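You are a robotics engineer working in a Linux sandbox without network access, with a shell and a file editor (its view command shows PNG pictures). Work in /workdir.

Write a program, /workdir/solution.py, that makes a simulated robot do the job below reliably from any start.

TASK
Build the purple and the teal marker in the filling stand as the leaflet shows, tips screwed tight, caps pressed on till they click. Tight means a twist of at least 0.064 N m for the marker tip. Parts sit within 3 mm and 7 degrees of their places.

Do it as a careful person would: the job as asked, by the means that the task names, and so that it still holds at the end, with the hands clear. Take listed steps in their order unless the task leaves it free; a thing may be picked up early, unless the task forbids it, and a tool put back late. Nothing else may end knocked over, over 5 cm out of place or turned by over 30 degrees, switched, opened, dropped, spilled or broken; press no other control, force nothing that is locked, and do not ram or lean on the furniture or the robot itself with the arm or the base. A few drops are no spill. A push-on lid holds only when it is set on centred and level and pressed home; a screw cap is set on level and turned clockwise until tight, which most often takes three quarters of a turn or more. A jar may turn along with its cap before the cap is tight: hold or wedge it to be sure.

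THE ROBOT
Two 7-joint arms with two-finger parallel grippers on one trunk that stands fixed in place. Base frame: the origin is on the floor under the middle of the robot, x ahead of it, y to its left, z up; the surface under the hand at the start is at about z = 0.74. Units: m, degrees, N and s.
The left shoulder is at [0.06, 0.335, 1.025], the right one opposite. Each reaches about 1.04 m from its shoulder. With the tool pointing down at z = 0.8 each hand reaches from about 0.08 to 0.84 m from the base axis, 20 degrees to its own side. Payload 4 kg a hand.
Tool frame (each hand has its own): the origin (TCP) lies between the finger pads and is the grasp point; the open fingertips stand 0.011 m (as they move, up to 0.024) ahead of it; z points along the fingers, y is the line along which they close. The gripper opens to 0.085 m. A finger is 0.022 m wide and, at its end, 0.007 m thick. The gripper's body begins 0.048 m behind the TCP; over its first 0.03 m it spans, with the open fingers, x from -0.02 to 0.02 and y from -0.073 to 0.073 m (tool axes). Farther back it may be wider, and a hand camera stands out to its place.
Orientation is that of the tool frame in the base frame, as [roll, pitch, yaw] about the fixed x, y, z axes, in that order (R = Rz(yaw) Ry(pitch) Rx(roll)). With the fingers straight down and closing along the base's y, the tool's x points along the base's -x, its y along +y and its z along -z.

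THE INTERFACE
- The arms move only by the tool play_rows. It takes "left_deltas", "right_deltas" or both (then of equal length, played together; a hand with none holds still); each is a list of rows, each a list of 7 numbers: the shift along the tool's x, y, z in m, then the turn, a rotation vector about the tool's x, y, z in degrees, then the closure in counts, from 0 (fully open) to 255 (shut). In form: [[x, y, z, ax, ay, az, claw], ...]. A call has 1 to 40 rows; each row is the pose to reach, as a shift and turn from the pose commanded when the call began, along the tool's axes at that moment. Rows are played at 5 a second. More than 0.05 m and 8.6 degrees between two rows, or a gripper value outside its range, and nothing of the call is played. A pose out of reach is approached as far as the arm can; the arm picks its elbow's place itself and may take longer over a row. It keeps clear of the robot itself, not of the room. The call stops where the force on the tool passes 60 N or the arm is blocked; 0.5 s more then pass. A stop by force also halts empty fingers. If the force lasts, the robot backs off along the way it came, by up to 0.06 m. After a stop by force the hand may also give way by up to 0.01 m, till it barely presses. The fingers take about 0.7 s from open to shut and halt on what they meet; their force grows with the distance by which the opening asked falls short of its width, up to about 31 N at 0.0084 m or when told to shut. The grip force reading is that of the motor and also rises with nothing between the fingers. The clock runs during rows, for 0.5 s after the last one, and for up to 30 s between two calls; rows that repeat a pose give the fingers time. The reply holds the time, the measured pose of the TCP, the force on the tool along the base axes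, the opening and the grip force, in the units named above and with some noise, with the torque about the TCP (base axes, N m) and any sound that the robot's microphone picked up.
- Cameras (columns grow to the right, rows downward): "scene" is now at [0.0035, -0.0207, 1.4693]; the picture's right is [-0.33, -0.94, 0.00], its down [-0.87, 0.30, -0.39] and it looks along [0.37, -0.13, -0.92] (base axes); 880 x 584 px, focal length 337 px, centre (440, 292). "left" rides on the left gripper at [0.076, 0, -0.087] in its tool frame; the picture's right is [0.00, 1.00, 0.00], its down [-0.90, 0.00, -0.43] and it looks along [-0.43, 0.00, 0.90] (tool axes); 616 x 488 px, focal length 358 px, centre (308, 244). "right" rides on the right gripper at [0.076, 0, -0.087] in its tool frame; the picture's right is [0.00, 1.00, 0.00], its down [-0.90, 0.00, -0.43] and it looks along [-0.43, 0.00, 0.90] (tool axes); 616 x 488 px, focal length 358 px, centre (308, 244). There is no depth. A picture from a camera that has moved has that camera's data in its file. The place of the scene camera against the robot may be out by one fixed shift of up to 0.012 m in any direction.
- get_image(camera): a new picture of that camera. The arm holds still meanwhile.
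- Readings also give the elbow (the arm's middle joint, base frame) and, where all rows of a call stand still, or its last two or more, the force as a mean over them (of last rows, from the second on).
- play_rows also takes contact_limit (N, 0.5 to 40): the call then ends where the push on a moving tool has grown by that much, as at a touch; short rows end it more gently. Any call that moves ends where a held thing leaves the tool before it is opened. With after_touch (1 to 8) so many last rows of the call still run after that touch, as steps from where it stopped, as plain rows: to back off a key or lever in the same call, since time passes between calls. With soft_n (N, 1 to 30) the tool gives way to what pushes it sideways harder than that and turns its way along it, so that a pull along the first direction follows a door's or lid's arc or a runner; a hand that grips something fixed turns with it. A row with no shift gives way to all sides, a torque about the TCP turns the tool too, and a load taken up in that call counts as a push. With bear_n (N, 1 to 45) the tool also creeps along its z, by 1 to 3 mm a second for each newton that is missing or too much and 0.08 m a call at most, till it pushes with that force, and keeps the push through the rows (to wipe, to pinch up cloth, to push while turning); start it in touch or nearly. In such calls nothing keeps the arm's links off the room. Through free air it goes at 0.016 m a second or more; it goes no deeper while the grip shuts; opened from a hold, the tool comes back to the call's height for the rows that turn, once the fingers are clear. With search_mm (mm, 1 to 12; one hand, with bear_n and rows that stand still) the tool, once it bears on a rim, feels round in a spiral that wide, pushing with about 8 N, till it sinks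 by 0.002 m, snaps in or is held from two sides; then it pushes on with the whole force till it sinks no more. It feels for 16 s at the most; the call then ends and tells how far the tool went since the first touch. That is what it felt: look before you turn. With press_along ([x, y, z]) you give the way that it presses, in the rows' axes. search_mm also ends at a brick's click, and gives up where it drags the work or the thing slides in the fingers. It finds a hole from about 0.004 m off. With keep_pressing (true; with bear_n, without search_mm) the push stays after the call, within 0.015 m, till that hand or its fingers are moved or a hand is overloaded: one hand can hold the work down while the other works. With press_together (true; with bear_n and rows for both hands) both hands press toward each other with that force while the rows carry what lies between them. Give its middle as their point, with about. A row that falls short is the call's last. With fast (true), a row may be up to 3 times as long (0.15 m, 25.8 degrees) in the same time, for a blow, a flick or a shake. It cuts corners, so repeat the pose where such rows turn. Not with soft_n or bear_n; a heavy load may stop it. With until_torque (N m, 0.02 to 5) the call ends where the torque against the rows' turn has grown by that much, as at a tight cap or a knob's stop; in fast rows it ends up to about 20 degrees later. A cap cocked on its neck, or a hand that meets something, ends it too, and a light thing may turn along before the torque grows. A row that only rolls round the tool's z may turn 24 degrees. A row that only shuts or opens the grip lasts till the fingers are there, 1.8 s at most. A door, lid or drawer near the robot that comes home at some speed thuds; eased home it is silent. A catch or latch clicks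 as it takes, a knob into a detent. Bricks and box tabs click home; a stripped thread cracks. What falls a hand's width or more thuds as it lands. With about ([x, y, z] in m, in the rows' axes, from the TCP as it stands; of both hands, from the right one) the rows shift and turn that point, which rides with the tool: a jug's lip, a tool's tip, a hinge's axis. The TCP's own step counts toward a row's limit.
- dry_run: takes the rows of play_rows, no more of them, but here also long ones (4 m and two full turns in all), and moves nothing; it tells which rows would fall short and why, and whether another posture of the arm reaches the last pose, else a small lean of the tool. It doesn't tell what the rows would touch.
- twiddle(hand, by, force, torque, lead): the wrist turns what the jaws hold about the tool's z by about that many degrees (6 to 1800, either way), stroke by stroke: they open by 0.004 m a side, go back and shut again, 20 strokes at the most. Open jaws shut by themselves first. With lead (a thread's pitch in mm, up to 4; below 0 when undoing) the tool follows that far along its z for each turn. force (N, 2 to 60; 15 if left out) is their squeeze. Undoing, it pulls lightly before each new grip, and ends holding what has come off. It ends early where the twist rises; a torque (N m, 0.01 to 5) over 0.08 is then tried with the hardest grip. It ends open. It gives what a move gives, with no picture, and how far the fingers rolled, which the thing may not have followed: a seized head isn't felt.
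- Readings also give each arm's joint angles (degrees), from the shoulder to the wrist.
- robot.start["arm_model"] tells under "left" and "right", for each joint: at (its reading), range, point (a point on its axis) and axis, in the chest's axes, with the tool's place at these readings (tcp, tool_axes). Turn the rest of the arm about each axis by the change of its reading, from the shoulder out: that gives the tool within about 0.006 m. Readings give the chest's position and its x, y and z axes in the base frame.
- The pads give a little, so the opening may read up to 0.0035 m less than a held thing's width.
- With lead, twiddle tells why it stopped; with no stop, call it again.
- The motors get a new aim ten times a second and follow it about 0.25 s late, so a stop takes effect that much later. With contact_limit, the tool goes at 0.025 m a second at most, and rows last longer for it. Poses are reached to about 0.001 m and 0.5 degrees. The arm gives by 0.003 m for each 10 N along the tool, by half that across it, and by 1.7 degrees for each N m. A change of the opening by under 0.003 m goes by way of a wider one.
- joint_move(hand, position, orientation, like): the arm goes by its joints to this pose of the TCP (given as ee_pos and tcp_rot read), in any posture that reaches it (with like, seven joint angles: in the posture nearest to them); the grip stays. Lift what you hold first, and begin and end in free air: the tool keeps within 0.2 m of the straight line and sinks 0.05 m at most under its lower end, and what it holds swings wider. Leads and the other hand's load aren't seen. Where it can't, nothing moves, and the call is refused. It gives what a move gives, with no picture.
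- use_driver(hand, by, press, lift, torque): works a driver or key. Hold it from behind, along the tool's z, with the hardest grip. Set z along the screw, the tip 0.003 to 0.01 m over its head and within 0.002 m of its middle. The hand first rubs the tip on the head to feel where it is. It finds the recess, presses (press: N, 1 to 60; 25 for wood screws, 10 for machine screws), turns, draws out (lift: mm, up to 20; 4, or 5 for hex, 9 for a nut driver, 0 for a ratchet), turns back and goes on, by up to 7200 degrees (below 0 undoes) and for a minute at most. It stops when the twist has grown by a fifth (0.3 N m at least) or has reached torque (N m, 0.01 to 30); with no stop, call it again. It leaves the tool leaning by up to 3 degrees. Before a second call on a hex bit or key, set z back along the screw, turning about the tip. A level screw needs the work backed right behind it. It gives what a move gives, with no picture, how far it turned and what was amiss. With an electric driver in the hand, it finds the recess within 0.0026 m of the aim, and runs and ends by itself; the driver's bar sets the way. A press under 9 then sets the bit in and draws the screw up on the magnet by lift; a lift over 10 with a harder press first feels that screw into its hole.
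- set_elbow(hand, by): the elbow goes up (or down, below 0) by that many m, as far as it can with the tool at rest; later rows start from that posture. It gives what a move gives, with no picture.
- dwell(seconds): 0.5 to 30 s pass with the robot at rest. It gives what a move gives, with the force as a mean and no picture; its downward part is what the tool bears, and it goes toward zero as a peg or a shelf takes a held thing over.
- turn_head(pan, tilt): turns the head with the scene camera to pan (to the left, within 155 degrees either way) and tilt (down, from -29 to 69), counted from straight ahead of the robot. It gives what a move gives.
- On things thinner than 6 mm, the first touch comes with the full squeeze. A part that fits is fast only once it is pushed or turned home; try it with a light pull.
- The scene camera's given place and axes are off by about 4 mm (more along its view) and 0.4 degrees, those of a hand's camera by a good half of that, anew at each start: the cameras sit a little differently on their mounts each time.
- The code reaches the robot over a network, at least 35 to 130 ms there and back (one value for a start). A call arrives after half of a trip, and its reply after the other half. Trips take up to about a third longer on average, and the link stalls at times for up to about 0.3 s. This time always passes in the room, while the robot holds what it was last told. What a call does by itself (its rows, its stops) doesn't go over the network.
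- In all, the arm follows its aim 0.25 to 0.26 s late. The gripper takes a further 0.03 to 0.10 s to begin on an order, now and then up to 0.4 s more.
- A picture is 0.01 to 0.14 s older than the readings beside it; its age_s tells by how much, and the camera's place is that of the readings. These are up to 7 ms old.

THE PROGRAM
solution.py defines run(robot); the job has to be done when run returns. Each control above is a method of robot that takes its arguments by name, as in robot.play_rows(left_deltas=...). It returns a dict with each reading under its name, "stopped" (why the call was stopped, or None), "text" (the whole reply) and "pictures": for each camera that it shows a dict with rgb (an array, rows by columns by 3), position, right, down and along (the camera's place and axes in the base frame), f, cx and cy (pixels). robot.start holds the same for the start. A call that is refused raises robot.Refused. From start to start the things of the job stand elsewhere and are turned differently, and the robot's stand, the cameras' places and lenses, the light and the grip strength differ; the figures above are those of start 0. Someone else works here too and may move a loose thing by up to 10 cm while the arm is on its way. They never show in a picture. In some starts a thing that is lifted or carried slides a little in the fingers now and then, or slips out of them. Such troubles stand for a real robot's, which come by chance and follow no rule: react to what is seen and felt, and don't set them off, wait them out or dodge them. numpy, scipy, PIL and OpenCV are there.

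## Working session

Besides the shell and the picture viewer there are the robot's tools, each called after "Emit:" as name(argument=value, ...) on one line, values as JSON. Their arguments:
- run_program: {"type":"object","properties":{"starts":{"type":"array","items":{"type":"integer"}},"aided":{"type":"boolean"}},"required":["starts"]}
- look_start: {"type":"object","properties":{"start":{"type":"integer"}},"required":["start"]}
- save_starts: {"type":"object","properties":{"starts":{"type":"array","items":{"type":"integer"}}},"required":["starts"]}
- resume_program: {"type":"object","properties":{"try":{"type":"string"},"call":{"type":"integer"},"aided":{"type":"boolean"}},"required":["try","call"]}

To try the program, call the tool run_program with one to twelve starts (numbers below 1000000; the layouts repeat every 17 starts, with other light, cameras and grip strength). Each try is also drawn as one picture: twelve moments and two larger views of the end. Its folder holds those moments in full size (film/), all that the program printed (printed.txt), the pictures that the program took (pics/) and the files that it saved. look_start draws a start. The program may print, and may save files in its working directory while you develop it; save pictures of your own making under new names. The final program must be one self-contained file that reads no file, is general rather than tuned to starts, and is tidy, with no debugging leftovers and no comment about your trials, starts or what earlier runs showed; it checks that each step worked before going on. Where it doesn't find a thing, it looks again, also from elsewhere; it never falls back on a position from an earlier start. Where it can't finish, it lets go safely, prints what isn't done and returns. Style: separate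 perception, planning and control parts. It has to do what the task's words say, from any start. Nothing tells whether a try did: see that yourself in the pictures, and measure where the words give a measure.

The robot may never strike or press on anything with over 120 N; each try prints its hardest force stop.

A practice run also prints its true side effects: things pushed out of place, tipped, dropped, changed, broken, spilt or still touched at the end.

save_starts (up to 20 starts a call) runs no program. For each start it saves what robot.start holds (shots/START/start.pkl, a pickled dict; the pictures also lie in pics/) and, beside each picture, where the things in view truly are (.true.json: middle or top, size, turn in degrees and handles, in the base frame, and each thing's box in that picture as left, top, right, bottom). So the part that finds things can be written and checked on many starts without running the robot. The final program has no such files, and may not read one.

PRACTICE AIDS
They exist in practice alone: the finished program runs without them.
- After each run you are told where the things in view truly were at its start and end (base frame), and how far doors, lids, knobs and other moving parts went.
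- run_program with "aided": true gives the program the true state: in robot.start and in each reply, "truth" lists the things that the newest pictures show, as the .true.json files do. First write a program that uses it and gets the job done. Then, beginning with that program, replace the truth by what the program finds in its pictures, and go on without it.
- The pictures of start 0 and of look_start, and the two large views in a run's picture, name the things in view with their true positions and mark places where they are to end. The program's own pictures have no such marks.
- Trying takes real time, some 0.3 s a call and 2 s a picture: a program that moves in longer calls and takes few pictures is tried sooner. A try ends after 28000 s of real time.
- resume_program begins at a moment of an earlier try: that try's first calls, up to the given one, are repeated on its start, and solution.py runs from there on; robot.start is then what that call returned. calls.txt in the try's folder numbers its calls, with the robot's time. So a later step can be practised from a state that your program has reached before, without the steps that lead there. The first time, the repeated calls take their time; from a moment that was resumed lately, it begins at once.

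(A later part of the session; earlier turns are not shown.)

```bash
cd /workdir && wc -l src/* && cat work/build.sh
```

```text
   116 src/10_geometry.py
   241 src/20_models.py
   155 src/30_pictures.py
   251 src/31_fitting.py
   181 src/32_finding.py
    79 src/33_clutter.py
   159 src/34_checking.py
   267 src/41_paths.py
   278 src/42_planning.py
   165 src/50_arm.py
   438 src/60_job.py
  2330 total
#!/bin/bash
# build.sh [dev files...]: no arguments gives the final program
cd /workdir && cat src/*.py "$@" > solution.py && python -m py_compile solution.py && wc -l solution.py
```

```bash
cd /workdir && cat src/50_arm.py
```

```text
# ======================================================================================
# Control: one arm
# ======================================================================================

TOUCH = 4.0                # N: the push at which a gentle move ends
FIRM_TOUCH = 10.0          # N: enough for a chamfer to guide a part in
SNAP_FORCE = 12.0          # N
SCREWING_GRIP = 10.0       # N: the pads slip on a tight tip before the stand turns along
SNUG_TORQUE = 0.08         # N m: where the quick turns end
TIGHT_TORQUE = 0.13        # N m: where the last slow one does, at twice what the tip needs
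LAST_TURN = 30             # degrees, at the most


class Trouble(Exception):
    """A step did not go as planned."""


class BadGrip(Trouble):
    """The grip on a part has failed to serve, or the fingers did not get to it."""


class Arm:
    """Moves one hand to poses in the base frame and takes its pictures."""

    def __init__(self, robot, side):
        self.robot, self.side = robot, side
        self.claw = 0.0
        self.load = None       # the part between the fingers, with its pose in the tool frame
        self.snaps = 0         # how often something has been heard to snap home
        self.read(robot.start)
        self.camera = Camera(robot.start["pictures"][side], self.pose)
        self.linkage = Linkage(robot.start["arm_model"][side], robot.start["chest position"])

    def read(self, reply):
        self.pose = shift(*reply[f"{self.side}_ee_pos"])
        self.pose[:3, :3] = Rotation.from_euler(
            "xyz", reply[f"{self.side}_tcp_rot"], degrees=True).as_matrix()
        self.opening = reply[f"{self.side}_opening"]
        self.elbow = np.array(reply[f"{self.side}_elbow"])
        self.joints = np.array(reply[f"{self.side}_joint angles"])
        self.roll = -SIDE_SIGN[self.side] * self.joints[6]
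        self.snaps += "snap" in str(reply.get("heard"))
        return reply

    def look(self):
        picture = self.robot.get_image(camera=self.side)["pictures"][self.side]
        return View(picture, self.camera, self.pose, self.opening, self.load)

    def preview(self, tool):
        """A view that only tells what would be hidden at a tool pose."""
        return View(self.robot.start["pictures"][self.side], self.camera, tool, self.opening, self.load)

    def points(self):
        """Points all over the hand and its load, in the tool frame."""
        points = hand_points(max(self.opening, FULL_OPENING * (1 - self.claw / 255)))
        return np.vstack([points, self.load.corners()]) if self.load else points

    def holds(self, kind):
        return -0.0045 < self.opening - kind.width < 0.003

    def play(self, poses, **options):
        """Plays one call from the measured pose, and sees whether the load is still there."""
        steps = [inverse(self.pose) @ pose for pose in poses]
        rows = [[*step[:3, 3].tolist(), *turn_vector(step).tolist(), self.claw] for step in steps]
        reply = self.read(self.robot.play_rows(**{f"{self.side}_deltas": rows}, **options))
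        if self.load and (reply["stopped"] or not self.holds(self.load.kind)):
            self.read(self.robot.dwell(seconds=0.5))
            if not self.holds(self.load.kind):
                self.load = None
                raise Trouble("it slipped out of the fingers")
        return reply

    def keep_elbow_up(self):
        """The elbow wanders as the hand turns; it must not swing out into the room."""
        astray = self.elbow - top_elbow(self.side, self.pose)
        if np.linalg.norm(astray) > (0.05 if SIDE_SIGN[self.side] * astray[1] > 0 else 0.10):
            self.read(self.robot.set_elbow(hand=self.side, by=float(max(-astray[2], 0.0) + 0.01)))

    def next_leg(self, poses):
        """How many of the poses to play before the elbow is seen to again."""
        for count, (pose, elbow) in enumerate(zip(poses[:39], self.linkage.elbows(self.joints, poses))):
            if np.any(np.greater(gap(self.pose, pose), (0.2, 55))):
                return count
            if elbow_sticks_out(self.side, pose, elbow):
                break
        return count + 1

    def follow(self, poses, slack=0.02):
        """Goes through the poses in free air, with pauses for the elbow.
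        It may fall short of the last one by the slack."""
        dense, last = [], self.pose
        for pose in poses:
            dense += straight(last, pose, 0.04, 7.5)
            last = pose
        while dense:
            dense[:1] = straight(self.pose, dense[0], 0.045, 8.2)
            count = self.next_leg(dense)
            leg, dense = dense[:count], dense[count:]
            reply = self.play(leg if dense else leg + leg[-1:])
            distance, angle = gap(self.pose, leg[-1])
            if reply["stopped"] or max(distance, angle / 300) > (0.02 if dense else slack):
                raise Trouble(f"the {self.side} arm stopped short ({reply['stopped']})")
            if dense or len(leg) > 3:
                self.keep_elbow_up()

    def settle(self, goal, tolerance=0.0005):
        """Goes to a pose nearby as exactly as the joints allow."""
        for _ in range(4):
            distance, angle = gap(self.pose, goal)
            if distance < tolerance and angle < 0.6:
                break
            self.follow([goal])

    def creep(self, goal, step=0.003, limit=TOUCH):
        """Goes slowly toward a pose until it touches something. Returns the reply."""
        poses = straight(self.pose, goal, max(step, gap(self.pose, goal)[0] / 38))
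        return self.play([*poses, goal], contact_limit=limit)

    def rise(self, height):
        """Goes straight up, slowly at first."""
        start = straight(self.pose, raised(self.pose, min(height, 0.03)), 0.006)
        self.follow([*start, drawn_in(self.side, raised(self.pose, height))])

    def bear_down(self, force, **options):
        """Pushes straight down on what the load touches. Returns the reply."""
        down = (-UP @ self.pose[:3, :3]).tolist()
        return self.play([self.pose] * 8, bear_n=force, press_along=down, **options)

    def set_opening(self, opening):
        """Sets the opening for the next move."""
        self.claw = float(np.clip(255 * (1 - opening / FULL_OPENING), 0, 255))

    def grasp(self, part):
        self.set_opening(0.0)
        self.play([self.pose] * 3)
        if not self.holds(part.kind):
            raise Trouble("the fingers did not close on it")
        self.load = between_pads(part.at(inverse(self.pose) @ part.pose))

    def release(self, kind):
        self.load = None
        self.set_opening(kind.width + PLAY - 0.002)
        self.play([self.pose] * 3)

    def twiddle(self, angle):
        """Screws in what stands between the fingers. Returns whether the twist rose, and the turn."""
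        reply = self.read(self.robot.twiddle(hand=self.side, by=float(angle), force=SCREWING_GRIP,
                                             torque=SNUG_TORQUE, lead=1000 * THREAD_PITCH))
        self.set_opening(self.opening)
        return bool(reply["stopped"]), abs(reply["fingers rolled"])

    def tighten(self, kind):
        """Gives what stands between the fingers a last turn, so slowly that the stand stays put.
        Returns whether it went tight."""
        self.settle(self.pose @ turn(z=-LAST_TURN / 2))
        self.set_opening(0.0)
        self.play([self.pose] * 3)
        if not self.holds(kind):
            raise Trouble("the fingers did not close on it")
        reply = self.play([self.pose @ turn(z=angle + 1) for angle in range(LAST_TURN)],
                          until_torque=TIGHT_TORQUE)
        self.release(kind)
        return "torque grew" in (reply["stopped"] or "")
```

```bash
cd /workdir && cat src/33_clutter.py src/41_paths.py
```

```text
# ======================================================================================
# Perception: mapping what else stands on the table
# ======================================================================================

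NEAR_EDGE = 0.30           # nothing tall stands between the robot and this x, nor is put there
TALL = 0.6                 # the height that is given to what can't be seen over
CELL = 0.0025              # of the height maps, which cover the work area
GRID = (round((WORK_AREA[1] - WORK_AREA[0]) / CELL), round((WORK_AREA[3] - WORK_AREA[2]) / CELL))


def cells(points):
    """The (row, column) of the height maps that each point lies over, as fractions."""
    return (np.asarray(points)[..., :2] - (WORK_AREA[0], WORK_AREA[2])) / CELL


def cell_under(points):
    """The index into the height maps for each point."""
    return tuple(np.clip(np.round(cells(points)).astype(int), 0, np.subtract(GRID, 1)).T)


def footprint(corners):
    mask = np.zeros(GRID, np.uint8)
    fill(mask, hull(cells(corners)[:, ::-1]), 1)
    return mask > 0


def behind_leaflet(heights):
    """How far each cell lies behind the foot of the leaflet, which leans at the table's far side."""
    inward = heights[:round((FAR_PART - WORK_AREA[0]) / CELL):-1]
    depths = 1 + np.cumsum(np.where(inward > 0.002, 1, -2), axis=0).argmax(0)
    return CELL * (np.arange(-GRID[0], 0)[:, None] + median_filter(depths, 61, mode="nearest"))


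def without_specks(heights):
    """Narrow gaps between known things are hard to see into; nothing stands in them."""
    heights = cv2.morphologyEx(heights, cv2.MORPH_OPEN, np.ones((3, 3), np.uint8))
    taken = (heights > 0).view(np.uint8)
    labels = cv2.connectedComponents(taken)[1]
    return heights * np.isin(labels, labels[cv2.erode(taken, np.ones((5, 5), np.uint8)) > 0])


def map_clutter(views, table, known, earlier):
    """How high the things that are not known may stand. A place is free where some view sees bare
    table through it, or low wooden things below it. What no view clears counts as tall, and what
    none shows is as an earlier map has it."""
    def plan_of(view, mask, level):
        lens = np.array([[view.focal, 0, view.centre[0]], [0, view.focal, view.centre[1]], [0, 0, 1]])
        plane = np.array([[0, CELL, WORK_AREA[0]], [CELL, 0, WORK_AREA[2]],
                          [0, 0, table + level], [0, 0, 1]])
        return cv2.warpPerspective(mask.view(np.uint8), lens @ (inverse(view.pose) @ plane)[:3],
                                   GRID[::-1], flags=cv2.INTER_NEAREST | cv2.WARP_INVERSE_MAP)

    def count(masks, level):
        """For each cell, how many views show it, at a level, within their mask."""
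        return sum(plan_of(view, mask, level) for view, mask in zip(views, masks))

    bare, wood = np.array([view.table for view in views]), np.array([view.wood for view in views])
    unhidden = [~(view.fingers | covered(view, known, 4)) for view in views]
    heights, mirrors = np.full(GRID, TALL, np.float32), np.zeros(GRID, np.float32)
    for level in np.arange(0.15, -0.001, -0.005):
        free = count(bare if level < BLOCK_HEIGHT else bare | wood, level) > 0
        heights[free] = level
        if level < 0.05:
            # The sides of a shiny thing mirror the table, so only its top fails to clear.
            mirrors[~free & (count(unhidden, level) > 1) & (mirrors == 0)] = level + 0.005
    heights = np.minimum(heights, np.where(count(unhidden, 0.0) > 0, TALL, earlier))
    behind = behind_leaflet(heights)
    heights = np.maximum(heights, mirrors * (behind < -0.035))
    heights[behind >= 0] = 0.005 + LEAFLET_SLOPE * behind[behind >= 0]
    near = slice(round((NEAR_EDGE - WORK_AREA[0]) / CELL))
    heights[near] = np.minimum(heights, np.minimum(earlier, 0.05))[near]
    # What is left uncleared right beside the known things is their own blur, unless it is wood.
    wooden = count(wood, BLOCK_HEIGHT - 0.003) > 0.7 * count([~view.fingers for view in views], 0.0)
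    for corners in (corners for thing in known for corners in thing.solids()):
        beside = grown(footprint(corners), 3)
        heights[beside] = np.minimum(heights, BLOCK_HEIGHT * wooden)[beside]
    return without_specks(heights)


# ======================================================================================
# Planning: what the arms reach, and their ways from pose to pose
# ======================================================================================

SIDE_SIGN = {"left": 1.0, "right": -1.0}
UPPER_ARM, FOREARM = 0.4208, 0.3143
MAX_STRETCH = 0.715
BLOCKED = 100.0            # the cost of what can't be done
MARGINS = ((0.002, BLOCKED), (0.005, 6.0), (0.009, 2.0), (0.014, 0.7))    # and of coming so close


def other_side(side):
    return "left" if side == "right" else "right"


def parking_spot(side):
    return 0.28, SIDE_SIGN[side] * 0.34


def shoulder(side):
    return np.array([0.06, SIDE_SIGN[side] * 0.335, 1.025])


def wrist(tool):
    return tool[:3, 3] - WRIST_BEHIND_TCP * tool[:3, 2]


def top_elbow(side, tool):
    """Where the elbow is when it stands as high as it can."""
    reach = wrist(tool) - shoulder(side)
    stretch, way = np.linalg.norm(reach), unit(reach)
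    along = min((UPPER_ARM ** 2 - FOREARM ** 2 + stretch ** 2) / (2 * stretch), UPPER_ARM - 1e-4)
    return shoulder(side) + along * way + np.sqrt(UPPER_ARM ** 2 - along ** 2) * unit(UP - way * way[2])


def elbow_sticks_out(side, tool, elbow):
    """Whether an elbow stands out into the room, and farther than it has to."""
    sign = SIDE_SIGN[side]
    return sign * (elbow - shoulder(side))[1] > 0.04 and sign * (elbow - top_elbow(side, tool))[1] > 0.05


class Linkage:
    """The joints of an arm, after the robot's own model of it."""

    def __init__(self, model, chest):
        self.angles, self.axes = np.array(model["at"]), np.array(model["axis"])
        self.points = np.add(model["point"], chest)
        self.tool = shift(*np.add(model["tcp"], chest))
        self.tool[:3, :3] = np.transpose(model["tool_axes"])

    def at(self, angles):
        """The pose of the tool, a point on each joint's axis, and those axes."""
        motion, points, axes = np.eye(4), [], []
        for point, axis, change in zip(self.points, self.axes, angles - self.angles):
            points.append(transform(motion, point))
            axes.append(motion[:3, :3] @ axis)
            motion = motion @ shift(*point) @ turn(*axis * change) @ shift(*-point)
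        return motion @ self.tool, np.array(points), np.array(axes)

    def elbows(self, angles, poses):
        """Where the elbow wanders as the tool goes through poses with the least motion of the joints."""
        for pose in poses:
            for _ in range(3):
                tool, points, axes = self.at(angles)
                jacobian = np.hstack([np.cross(axes, tool[:3, 3] - points), axes]).T
                error = np.r_[(pose - tool)[:3, 3], np.radians(turn_vector(pose @ inverse(tool)))]
                angles = angles + np.degrees(
                    jacobian.T @ np.linalg.solve(jacobian @ jacobian.T + 0.0004 * np.eye(6), error))
            yield points[3]


@dataclass
class Posture:
    """How an arm stands at a tool pose when its elbow is up."""
    stretch: float     # from shoulder to wrist
    twist: float       # of the forearm
    bend: float        # of the wrist
    roll: float        # of the hand
    room: float        # between the forearm's ends and the mast of the head or the parked hand
    flare: float       # how far those ends stand out sideways beyond the shoulder
    lead: float        # how far the wrist is from standing right over the shoulder

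    @classmethod
    def at(cls, side, tool):
        reach, elbow = wrist(tool) - shoulder(side), top_elbow(side, tool) - shoulder(side)
        forearm, pointing = unit(reach - elbow), tool[:3, 2]
        hinge = unit(cross(forearm, pointing))
        return cls(np.linalg.norm(reach), angle_about(forearm, unit(cross(elbow, forearm)), hinge),
                   np.degrees(np.arccos(np.clip(forearm @ pointing, -1.0, 1.0))),
                   angle_about(-pointing, hinge, -tool[:3, 1]),
                   min(np.linalg.norm((shoulder(side) + end)[:2] - post) for end in (elbow, reach)
                       for post in ((0.0, 0.0), parking_spot(other_side(side)))),
                   max(SIDE_SIGN[side] * end[1] for end in (elbow, reach)), np.linalg.norm(reach[:2]))

    def cost(self):
        """Zero for an easy posture, about one near a limit."""
        shares = np.array([(self.stretch - 0.67) / (MAX_STRETCH - 0.67), (0.36 - self.stretch) / 0.08,
                           (abs(self.twist) - 60) / 55, (40 - self.bend) / 18, (self.bend - 94) / 18,
                           (abs(self.roll) - 100) / 50, (0.22 - self.room) / 0.06,
                           (self.flare - 0.03) / 0.045, (0.25 - self.lead) / 0.06])
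        return BLOCKED if shares.max() > 1 else np.maximum(shares, 0).sum()


def drawn_in(side, tool):
    """The pose, moved level toward the shoulder as far as it takes to be in reach."""
    def fits(pose):
        posture = Posture.at(side, pose)
        return posture.stretch <= MAX_STRETCH + 0.005 and posture.bend <= 114

    inward = unit((shoulder(side) - wrist(tool)) * [1, 1, 0])
    for distance in np.arange(0.0, 0.25, 0.005):
        pose = shift(*inward * distance) @ tool
        if fits(pose):
            break
    return pose


def tool_pose(position, yaw, pointing=-UP):
    """The tool pointing a given way. At yaw 0 the camera is on the robot's side of the hand."""
    return placed(swing(-UP, pointing) @ turn(z=yaw) @ POINTING_DOWN, position)


def tool_yaw(tool):
    return heading((swing(tool[:3, 2], -UP) @ tool)[:3, 0] * -1)


def tool_tilt(tool):
    return np.degrees(np.arccos(np.clip(-tool[2, 2], -1.0, 1.0)))


def parking_pose(side):
    return tool_pose([*parking_spot(side), 1.06], 180)


class Obstacles:
    """What one hand has to keep clear of: the table, the things on it and the parked other hand.
    The level is the height over the table of the surface that it takes a part from."""

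    def __init__(self, scene, things, side, level=0.0):
        self.table, self.level = scene.table, level
        heights = scene.clutter.copy()
        parked = transform(parking_pose(other_side(side)), lathe((0.11, -0.5), (0.11, 0.0)))
        solids = [corners for thing in things for corners in thing.solids()]
        for corners in [*solids, parked]:
            under = footprint(corners)
            heights[under] = np.maximum(heights[under], corners[:, 2].max() - scene.table)
        if level:
            heights[(level - 0.001 < heights) & (heights < level + 0.009)] = level - 0.001
        self.floor = max([scene.table + 0.09] + [corners[:, 2].max() for corners in solids]) + 0.02
        widened = [cv2.dilate(heights, disc(round(margin / CELL))) for margin, _ in MARGINS]
        self.maps = [np.where(wide > 0, wide + 0.4 * margin, 0.0)
                     for wide, (margin, _) in zip(widened, MARGINS)]

    @cached_property
    def room(self):
        """How far each cell lies from anything that stands higher than the level."""
        return cv2.distanceTransform((self.maps[0] <= self.level).view(np.uint8), cv2.DIST_L2, 5) * CELL

    def cost(self, tool, points):
        """How close the points (tool frame) come to anything. Only the pads may skim the table."""
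        spots = transform(tool, points)
        heights, under = spots[:, 2] - self.table, cell_under(spots)
        body = heights[points[:, 2] < -0.02].min()
        return max([cost * np.any(heights < tops[under]) for tops, (_, cost) in zip(self.maps, MARGINS)]
                   + [cost * (body < margin + 0.004) for margin, cost in MARGINS])

    def above(self, side, tool, points):
        """The pose, raised as far as it takes to be over everything."""
        lowest = transform(tool, points)[:, 2].min()
        for height in max(self.floor - lowest, 0.0) + np.arange(0.0, 0.13, 0.03):
            pose = drawn_in(side, raised(tool, height))
            if not self.cost(pose, points):
                break
        return pose


def straight(start, goal, step=0.03, angle=8.0):
    """Evenly spaced poses after the start, up to the goal."""
    distance, rotation = gap(start, goal)
    count = int(max(np.ceil(distance / step), np.ceil(rotation / angle), 1))
    return [blend(start, goal, (i + 1) / count) for i in range(count)]


def sweep(side, start, goal, points, floor, yaw_change, upright, inward):
    """Poses from over the start to over the goal that keep the points (tool frame) over the floor
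    height. On the way the tool may stand more upright and swerve inward, toward the shoulder."""
    count = int(max(np.linalg.norm(goal[:2, 3] - start[:2, 3]) / 0.04, abs(yaw_change) / 7,
                    (tool_tilt(start) + tool_tilt(goal)) / 8)) + 1
    poses = []
    for share in np.linspace(0, 1, count + 1):
        midway = np.sqrt(4 * share * (1 - share))
        position = (1 - share) * start[:3, 3] + share * goal[:3, 3]
        position += inward * midway * unit((shoulder(side) - position) * [1, 1, 0])
        pointing = unit((1 - share) * start[:3, 2] + share * goal[:3, 2] - upright * midway ** 2 * UP)
        poses.append(tool_pose(position, tool_yaw(start) + share * yaw_change, pointing))
    height = floor - min((points @ pose[2, :3]).min() for pose in poses)
    return [drawn_in(side, raised(pose, max(height - pose[2, 3], 0.0))) for pose in poses]


def wrist_follows(side, poses, roll):
    """Whether the arm can go through the poses, beginning with the hand at this roll."""
    postures = [Posture.at(side, pose) for pose in poses]
    rolls = np.unwrap([posture.roll for posture in postures], period=360)
    rolls += 360 * np.round((roll - rolls[0]) / 360)
    return (abs(rolls[-1]) < 175 and np.abs(rolls).max() < max(175, abs(rolls[0]) + 5)
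            and all(posture.bend > 12 and abs(posture.twist) < 140 and posture.stretch > 0.27
                    and posture.room > 0.12 and posture.flare < 0.08 and posture.lead > 0.16
                    for posture in postures[1:]))


def route(side, start, roll, goal, points, obstacles):
    """The clearest way up from the start, over everything, and down to the goal. None if the arm
    has no way there."""
    short = wrap(tool_yaw(goal) - tool_yaw(start))
    best, least = None, np.inf
    for extra, inward, upright, yaw_change in itertools.product(
            (0.0, 0.06), (0.0, 0.08), (0.0, 1.0), (short, short - np.copysign(360, short))):
        poses = sweep(side, start, goal, points, obstacles.floor + extra, yaw_change, upright, inward)
        if wrist_follows(side, poses, roll):
            costs = [obstacles.cost(pose, points) for pose in poses]
            if sum(costs) < least:
                best, least = [*poses, goal], sum(costs)
            if not any(costs[1:-1]):
                break
    return best


def first_possible(side, poses):
    return min(poses, key=lambda tool: Posture.at(side, tool).cost() >= BLOCKED)


def camera_over(side, spot, yaw, table):
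    """The tool pose, at about this yaw, from which its camera looks straight down on a spot."""
    def pose(change):
        tool = turn(z=yaw + change) @ swing(transform(POINTING_DOWN, CAMERA_AXIS), -UP) @ POINTING_DOWN
        return drawn_in(side, placed(tool, [*spot, table + 0.40] - transform(tool, CAMERA_IN_TOOL)))

    return first_possible(side, map(pose, (0, -30, 30, -60, 60, -90, 90)))


def camera_toward(side, point, roll, distance, lean=(0.0, 0.0)):
    """The tool pose, at about this roll, from which its camera looks at a point. The lean makes
    the tool point away from the shoulder and to the left of that."""
    def pose(share, ahead, outward):
        way = [lean[0] + ahead, share * lean[1] + SIDE_SIGN[side] * outward, -1.0]
        tool = tool_pose(np.zeros(3), away - 180 + roll, unit(transform(turn(z=away), way)))
        in_tool = CAMERA_IN_TOOL + distance * CAMERA_AXIS
        return drawn_in(side, placed(tool, point - transform(tool, in_tool)))

    away = heading(point - shoulder(side))
    return first_possible(side, itertools.starmap(pose, itertools.product(
        (1.0, 0.5, 0.0), (0.0, 0.25, -0.25), (0.0, 0.25))))


# Where the camera looks down on the table: x, y and the yaw of the left hand (the right mirrors it).
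SURVEY_SPOTS = ((0.45, -0.10, 90), (0.58, 0.14, 90), (0.62, 0.06, 180),
                (0.62, -0.24, 180), (0.47, -0.22, 180), (0.42, 0.08, 180))
FURTHER_SPOTS = ((0.36, 0.14, 120), (0.36, -0.05, 150), (0.36, -0.27, 240),
                 (0.60, -0.32, 210), (0.70, -0.08, 150), (0.62, 0.18, 150))
# From where it looks at a fallen part: roll, distance and lean.
CLOSE_VIEWS = ((-135, 0.22, (0.25, 0.25)), (-45, 0.22, (-0.2, 0.25)),
               (45, 0.22, (-0.2, -0.25)), (135, 0.22, (0.25, -0.25)))
# From where it looks at the stand to learn how it sits on its mount: roll, distance and lean.
CALIBRATION_VIEWS = ((-100, 0.25, (0.1, -0.6)), (-35, 0.25, (0.1, 0.6)),
                     (35, 0.25, (0.1, -0.6)), (100, 0.25, (0.1, 0.6)))
```

```bash
cd /workdir && cat src/60_job.py
```

```text
# ======================================================================================
# Control: the job
# ======================================================================================

MAX_TROUBLES = 5           # in one go at one part
MAX_STEPS = 24
HEIGHT_TOLERANCE = 0.002


class Job:
    def __init__(self, robot):
        self.robot = robot
        self.arms = {side: Arm(robot, side) for side in SIDE_SIGN}
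        self.arm = self.arms["left"]
        self.scene = Scene(NOMINAL_TABLE, np.full(GRID, 0.15, np.float32), None, {})
        self.surveyed = False      # whether the scene can be trusted
        self.watchful = True       # whether any change in view calls for a new survey
        self.bad_grip = False      # whether the part had better be laid or pushed elsewhere first
        self.fast = set()          # the tips that went tight and the caps that were pressed home
        self.finished = set()

    # ---- moving about ----

    def obstacles(self):
        return Obstacles(self.scene, self.scene.things(), self.arm.side)

    def travel(self, goal, slack=0.02):
        arm = self.arm
        poses = route(arm.side, arm.pose, arm.roll, goal, arm.points(), self.obstacles())
        if poses is None:
            raise Trouble(f"the {arm.side} arm has no way there")
        arm.keep_elbow_up()
        arm.follow(poses, slack)

    def look_from(self, pose):
        arm = self.arm
        if not arm.load:
            arm.set_opening(FULL_OPENING)
        self.travel(self.obstacles().above(arm.side, pose, arm.points()), slack=0.07)
        return arm.look()

    def use(self, side):
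        """Parks the one hand to work with the other."""
        if side != self.arm.side:
            self.travel(parking_pose(self.arm.side))
            self.arm = self.arms[side]
        if self.scene.stand and not self.arm.camera.calibrated:
            self.calibrate_camera([])
        return self.arm

    # ---- looking ----

    def look_down(self, spots):
        side = self.arm.side
        return [self.look_from(camera_over(side, (x, y), SIDE_SIGN[side] * yaw, self.scene.table))
                for x, y, yaw in spots]

    def calibrate_camera(self, views):
        scene, arm = self.scene, self.arm
        views = views + [self.look_from(camera_toward(arm.side, scene.stand.middle(), *place))
                         for place in CALIBRATION_VIEWS]
        known_height = any(other.camera.calibrated for other in self.arms.values())
        stand = calibrate(arm.camera, scene.stand, views, scene.loose.values(), known_height)
        if not arm.camera.calibrated:
            raise Trouble("the stand is not where it was")
        scene.stand, scene.table = stand, stand.pose[2, 3] - STAND_SIZE[2]

    def survey(self, needed):
        """Finds the stand, the loose parts and the clutter. Looks further if it misses the stand
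        or the needed part."""
        scene, arm = self.scene, self.arm
        views, stand, earlier = [], None, scene.clutter if scene.stand else TALL
        for spots in (SURVEY_SPOTS, FURTHER_SPOTS):
            views += self.look_down(spots)
            stand = find_stand(views, scene.table, scene.stand.built if scene.stand else ())
            if stand is None:
                continue
            scene.stand, scene.loose = stand, {}
            if not arm.camera.calibrated:
                scene.clutter = map_clutter(views, scene.table, scene.things(), earlier)
                self.calibrate_camera(views)
            wanted = [key for key in itertools.product(BUILD_ORDER, COLOURS) if not self.knows(key)]
            scene.loose = find_parts(wanted, views, scene.stand)
            if needed in wanted and needed not in scene.loose:
                scene.stand = find_on_marker(needed, views, scene) or scene.stand
            scene.clutter = map_clutter(views, scene.table, scene.things(), earlier)
            if not self.knows(needed):
                views += self.search(needed, views)
                scene.clutter = map_clutter(views, scene.table, scene.things(), earlier)
            if self.knows(needed):
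                break
        if stand is None:
            raise Trouble("the stand is not to be seen")
        if not (self.knows(needed) or needed in scene.loose):
            raise Trouble("it is not to be seen")
        self.surveyed = True

    def search(self, key, views):
        """Looks all round at the places where a fallen part may be. Returns the new views."""
        scene, close = self.scene, []
        known = scene.things(without=key)
        guess = [scene.loose[key].middle()] if key in scene.loose else []
        for spot in [*guess, *stray_spots(key[1], views, scene.table, scene.things())]:
            around = []
            for place in CLOSE_VIEWS:
                with suppress(Trouble):
                    around.append(self.look_from(camera_toward(self.arm.side, spot, *place)))
            close += around
            part = find_stray(key, around, scene.table, known)
            if part:
                scene.loose[key] = part
                break
        return close

    def watch(self, view, near):
        """Checks that the things are still where they were. One doubt for each part is followed up."""
        if self.watchful and scene_changed(self.scene, view, near):
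            self.watchful = False
            raise Trouble("something has been moved")

    def check_load(self, view):
        """Sees how the part sits in the fingers. Returns whether it has slid by much."""
        held = track_held(view)
        if held is None:
            raise BadGrip("it is not to be seen in the fingers")
        distance, angle = gap(self.arm.load.pose, held.pose)
        self.arm.load = view.load = held
        return distance > 0.004 or angle > 4

    def lookout(self, tool, colour):
        """A pose near the given one from which the hand and its load leave a marker in view."""
        arm, obstacles, points = self.arm, self.obstacles(), self.arm.points()

        def merit(pose):
            distance, angle = gap(tool, pose)
            seen = visibility(arm.preview(pose), self.scene.stand, colour)
            return min(seen, 300) - 1000 * distance - 2 * angle

        steps = [(turn(z=way) @ shift(x=distance))[:3, 3]
                 for distance in (0.04, 0.08) for way in range(0, 360, 45)]
        others = [obstacles.above(arm.side, shift(*step) @ pose, points)
                  for pose in (tool, tool_pose(tool[:3, 3], tool_yaw(tool))) for step in steps]
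        return max([tool, *(pose for pose in others if Posture.at(arm.side, pose).cost() < BLOCKED
                            and not obstacles.cost(pose, points))], key=merit)

    def check_marker(self, colour, views):
        stand, fit = fit_marker(self.scene.stand, colour, views, self.scene.loose.values())
        if fit.good():
            self.scene.stand = stand
        elif fit.expected.sum() > 40:
            raise Trouble("the stand is not where it was")

    def inspect(self, key):
        """Looks at the top part of a marker from two sides. Returns how far it stands over its seat."""
        (kind, colour), scene, arm = key, self.scene, self.arm
        top = scene.stand.marker(colour)[-1]
        rolls = (45, -45) if arm.roll > 0 else (-45, 45)
        views = [self.look_from(camera_toward(arm.side, top.middle(), roll, 0.20)) for roll in rolls]
        stand = measure_top(scene.stand, colour, views, scene.loose.values())
        if stand is None:
            if not any(is_missing(scene.stand.with_marker(colour, []), colour, view, ()) for view in views):
                scene.stand = scene.stand.with_marker(colour, scene.stand.marker(colour)[:-1])
            raise Trouble("it is not on its marker")
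        scene.stand = stand
        return stand.height_of(stand.marker(colour)[-1]) - kind.seat

    # ---- taking and setting ----

    def approach(self, move, opening):
        """Brings the fingers down at a resting part, looking on the way. Returns the part."""
        arm, scene, part = self.use(move.side), self.scene, move.part
        hold = inverse(part.pose) @ move.tool
        views = []

        def look_again(view):
            if is_hidden(part, view, scene):
                return part
            views.append(view)
            found = track_resting(part, views, scene.things(without=part.key))
            if found is None:
                raise Trouble("it is not where it was")
            scene.loose[part.key] = found
            return found

        arm.set_opening(opening)
        self.travel(raised(move.tool, APPROACH))
        overview = arm.look()
        part = look_again(overview)
        self.watch(overview, part.middle())
        lowest = transform(part.pose @ hold, fingertips(arm.opening))[:, 2].min()
        clear = max(part.corners()[:, 2].max() + 0.012, scene.stand.pose[2, 3] + 0.003)
        hover = min(clear - lowest, APPROACH)
        arm.follow([raised(part.pose @ hold, hover)])
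        part = look_again(arm.look())
        arm.settle(raised(part.pose @ hold, hover), tolerance=move.play / 7)
        if arm.creep(raised(part.pose @ hold, 0.002), step=0.005)["stopped"]:
            raise BadGrip("the fingers met something on the way down")
        part = look_again(arm.look())
        arm.settle(part.pose @ hold, tolerance=0.0008)
        self.bad_grip = False
        return part

    def take(self, move):
        part = self.approach(move, move.part.kind.width + move.play)
        self.arm.grasp(part)
        del self.scene.loose[part.key]
        self.arm.rise(0.04)

    def push(self, move):
        """Pushes a part that is hemmed in toward the open, with the shut fingers."""
        self.approach(move, 0.0)
        arm, self.surveyed = self.arm, False
        arm.creep(shift(*move.push) @ arm.pose, step=0.004)
        arm.creep(shift(*-0.004 * unit(move.push)) @ arm.pose)
        arm.rise(0.07)

    def lay(self, move):
        """Sets the held part on the table, to take it with another grip."""
        arm, scene = self.arm, self.scene
        self.travel(raised(move.tool, APPROACH))
        view = arm.look()
        with suppress(BadGrip):
            if self.check_load(view):
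                return
        self.watch(view, move.part.middle())
        tool = setting_pose(arm.load, move.part.pose, scene.table + FLOOR_GAP / 2)
        arm.follow([raised(tool, 0.02)])
        arm.creep(tool, step=0.002)
        if arm.pose[2, 3] > tool[2, 3] + 0.012:
            raise Trouble("it met something on the way down")
        arm.release(move.part.kind)
        scene.loose[move.part.key] = move.part
        arm.rise(0.06)

    def put_aside(self):
        """Leaves the held part on a free spot of the table, for later or for good."""
        arm = self.arm
        planner = Planner(self.scene, arm.load.key, arm.side)
        stages = [(part, min(cost, DEAD_END)) for part, cost in planner.stages()]
        move = planner.laying(arm.side, arm.load, stages)
        if move.cost >= BLOCKED:
            raise Trouble("there is no room to lay it down")
        self.lay(move)

    def seat(self, move):
        """Sets the held part into its marker."""
        arm, scene = self.arm, self.scene
        kind, colour = move.part.key

        def over(height):
            """The tool pose with the part's foot at a height over the stand's top."""
            part = seating_pose(arm.load, scene.stand, move.spin)[1]
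            return raised(part.pose @ inverse(arm.load.pose), height - kind.landing)

        def has_slid():
            views.append(arm.look())
            slid = self.check_load(views[-1])
            self.check_marker(colour, views)
            self.watch(views[-1], move.part.middle())
            return slid

        views = []
        top = max(corners[:, 2].max() for corners in
                  scene.stand.with_marker(other_colour(colour), []).solids()) - scene.stand.pose[2, 3]
        self.travel(self.lookout(over(top + 0.03), colour))
        if has_slid():
            return
        if gap(arm.pose, over(top + 0.03))[0] > 0.02:
            self.travel(over(top + 0.02))
        arm.settle(over(top + 0.01), tolerance=0.001)
        if has_slid():
            return
        arm.settle(over(kind.mouth + 0.003))
        snaps = arm.snaps
        self.insert(seating_pose(arm.load, scene.stand, move.spin)[0], kind)
        if kind is CAP and arm.snaps > snaps:
            self.fast.add(move.part.key)
        arm.release(kind)
        part = seating_pose(move.part.at(np.eye(4)), scene.stand, move.spin)[1]
        scene.stand = scene.stand.with_marker(colour, [*scene.stand.marker(colour), part])
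        arm.rise(0.06)

    def insert(self, goal, kind):
        """Lowers the held part to the goal. If it stands on the rim, it feels for the way in."""
        arm = self.arm

        def outside():
            return arm.pose[2, 3] - goal[2, 3] > (kind.mouth - kind.landing) / 2

        arm.creep(goal, step=0.0025, limit=FIRM_TOUCH)
        if outside():
            arm.bear_down(6, search_mm=4)
        if outside():
            arm.creep(raised(arm.pose, goal[2, 3] - arm.pose[2, 3]), step=0.0025, limit=FIRM_TOUCH)
        if outside():
            raise BadGrip("it does not go in")
        if kind is CAP:
            arm.bear_down(SNAP_FORCE)

    # ---- fastening ----

    def screw(self, key, planner):
        """Screws a tip that has been set on until it is tight."""
        scene, colour = self.scene, key[1]
        hold = grip(TIP, 0, False)
        move = planner.from_above(scene.stand.marker(colour)[-1], hold, turning=True)
        arm = self.come_over(move, TIP.width + 0.010, 0.05)
        tip = scene.stand.marker(colour)[-1]
        tool = placed(move.tool, (tip.pose @ hold)[:3, 3])
        arm.settle(raised(tool, 0.028), tolerance=0.0015)
        if arm.creep(tool, step=0.005)["stopped"]:
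            raise Trouble("the fingers met something on the way down")
        arm.settle(tool)
        left = 360 * ((scene.stand.height_of(tip) - TIP.seat) / THREAD_PITCH + 1)
        while left > 30 and key not in self.fast:
            snug, rolled = arm.twiddle(left)
            left -= max(rolled, 90)
            if snug and arm.tighten(TIP):
                self.fast.add(key)
        arm.rise(0.06)

    def press(self, key, planner):
        """Presses a part home with the shut fingers."""
        (kind, colour), scene = key, self.scene
        hold = shift(z=kind.length + fingertip_reach(0.0)) @ POINTING_DOWN
        move = planner.from_above(scene.stand.marker(colour)[-1], hold)
        arm = self.come_over(move, 0.0, 0.04)
        tool = placed(move.tool, (scene.stand.seat(*key).pose @ hold)[:3, 3])
        arm.settle(raised(tool, move.tool[2, 3] - tool[2, 3] + 0.006))
        arm.creep(tool)
        if kind is CAP:
            arm.bear_down(18)
            self.fast.add(key)
        arm.rise(0.05)

    def come_over(self, move, opening, height):
        """Brings an empty hand over a marker and sees exactly where that stands."""
        if move.cost >= BLOCKED:
            raise Trouble("no hand can get at it from above")
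        arm = self.use(move.side)
        arm.set_opening(opening)
        self.travel(drawn_in(arm.side, raised(move.tool, height)))
        self.check_marker(move.part.colour, [arm.look()])
        return arm

    # ---- the job ----

    def advance(self, key):
        """Does the next step for one part."""
        if not (self.surveyed and self.knows(key) or self.arm.load and self.bad_grip):
            self.survey(key)
        kind, arm = key[0], self.arm
        if arm.load and arm.load.key != key:
            return self.put_aside()
        planner = Planner(self.scene, key, arm.side)
        if any(part.key == key for part in self.scene.stand.built):
            if kind is TIP and key not in self.fast:
                self.screw(key, planner)
            if self.inspect(key) < HEIGHT_TOLERANCE and (key in self.fast or kind in (BARREL, CARTRIDGE)):
                self.finished.add(key)
            elif kind is TIP:
                self.fast.discard(key)
            else:
                self.press(key, Planner(self.scene, key, self.arm.side))
            return
        part = self.scene.loose.get(key)
        move = planner.onward(arm.side, arm.load) if arm.load else planner.taking(part)
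        if self.bad_grip or move.cost >= BLOCKED:
            remedy = (planner.laying(arm.side, arm.load, planner.stages()) if arm.load
                      else planner.freeing(part))
            move = cheapest([remedy, replace(move, cost=move.cost + BLOCKED / 2)])
        if move.cost >= BLOCKED:
            raise Trouble("there is no room for the hand")
        if arm.load:
            (self.lay if move.spin is None else self.seat)(move)
        else:
            (self.take if move.push is None else self.push)(move)

    def knows(self, key):
        parts = [*self.scene.loose.values(), *self.scene.stand.built, self.arm.load]
        return any(part and part.key == key and not part.doubtful for part in parts)

    def back_off(self):
        """Gets the hand clear after some trouble."""
        arm = self.arm
        with suppress(Trouble, self.robot.Refused):
            if not arm.load and arm.opening > 0.003:
                arm.set_opening(min(arm.opening + 0.012, FULL_OPENING))
                arm.play([arm.pose] * 2)
            arm.rise(0.07)

    def fit_part(self, key):
        troubles = 0
        self.watchful, self.bad_grip = True, False
        for _ in range(MAX_STEPS):
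            try:
                self.advance(key)
            except (Trouble, self.robot.Refused) as trouble:
                print(f"{key[1]} {key[0].name}: {trouble}")
                troubles += 1
                self.bad_grip = isinstance(trouble, BadGrip) or self.bad_grip and bool(self.arm.load)
                self.surveyed = False
                self.back_off()
            if key in self.finished or troubles >= MAX_TROUBLES:
                break
        for _ in range(3):
            with suppress(Trouble, self.robot.Refused):
                if self.arm.load:
                    self.put_aside()

    def difficulty(self, key):
        part = self.scene.loose.get(key)
        return Planner(self.scene, key, self.arm.side).taking(part).cost if part else BLOCKED

    def build(self):
        """Takes the leaflet's steps in order. In each, the part that is easier to get at comes
        first, and one that would not be fitted gets a second go after the other."""
        with suppress(Trouble, self.robot.Refused):
            self.use("right")
            self.survey((BARREL, COLOURS[0]))
        colours = COLOURS
        for kind in BUILD_ORDER:
            for key in 2 * sorted(((kind, colour) for colour in colours), key=self.difficulty):
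                if key not in self.finished:
                    self.fit_part(key)
            colours = [colour for colour in colours if (kind, colour) in self.finished]
        with suppress(Trouble, self.robot.Refused):
            self.travel(parking_pose(self.arm.side))


def run(robot):
    job = Job(robot)
    job.build()
    missing = [f"{colour} {kind.name}" for kind in BUILD_ORDER for colour in COLOURS
               if (kind, colour) not in job.finished]
    print(f"Not done: {', '.join(missing)}." if missing else "Both markers are built.")
```

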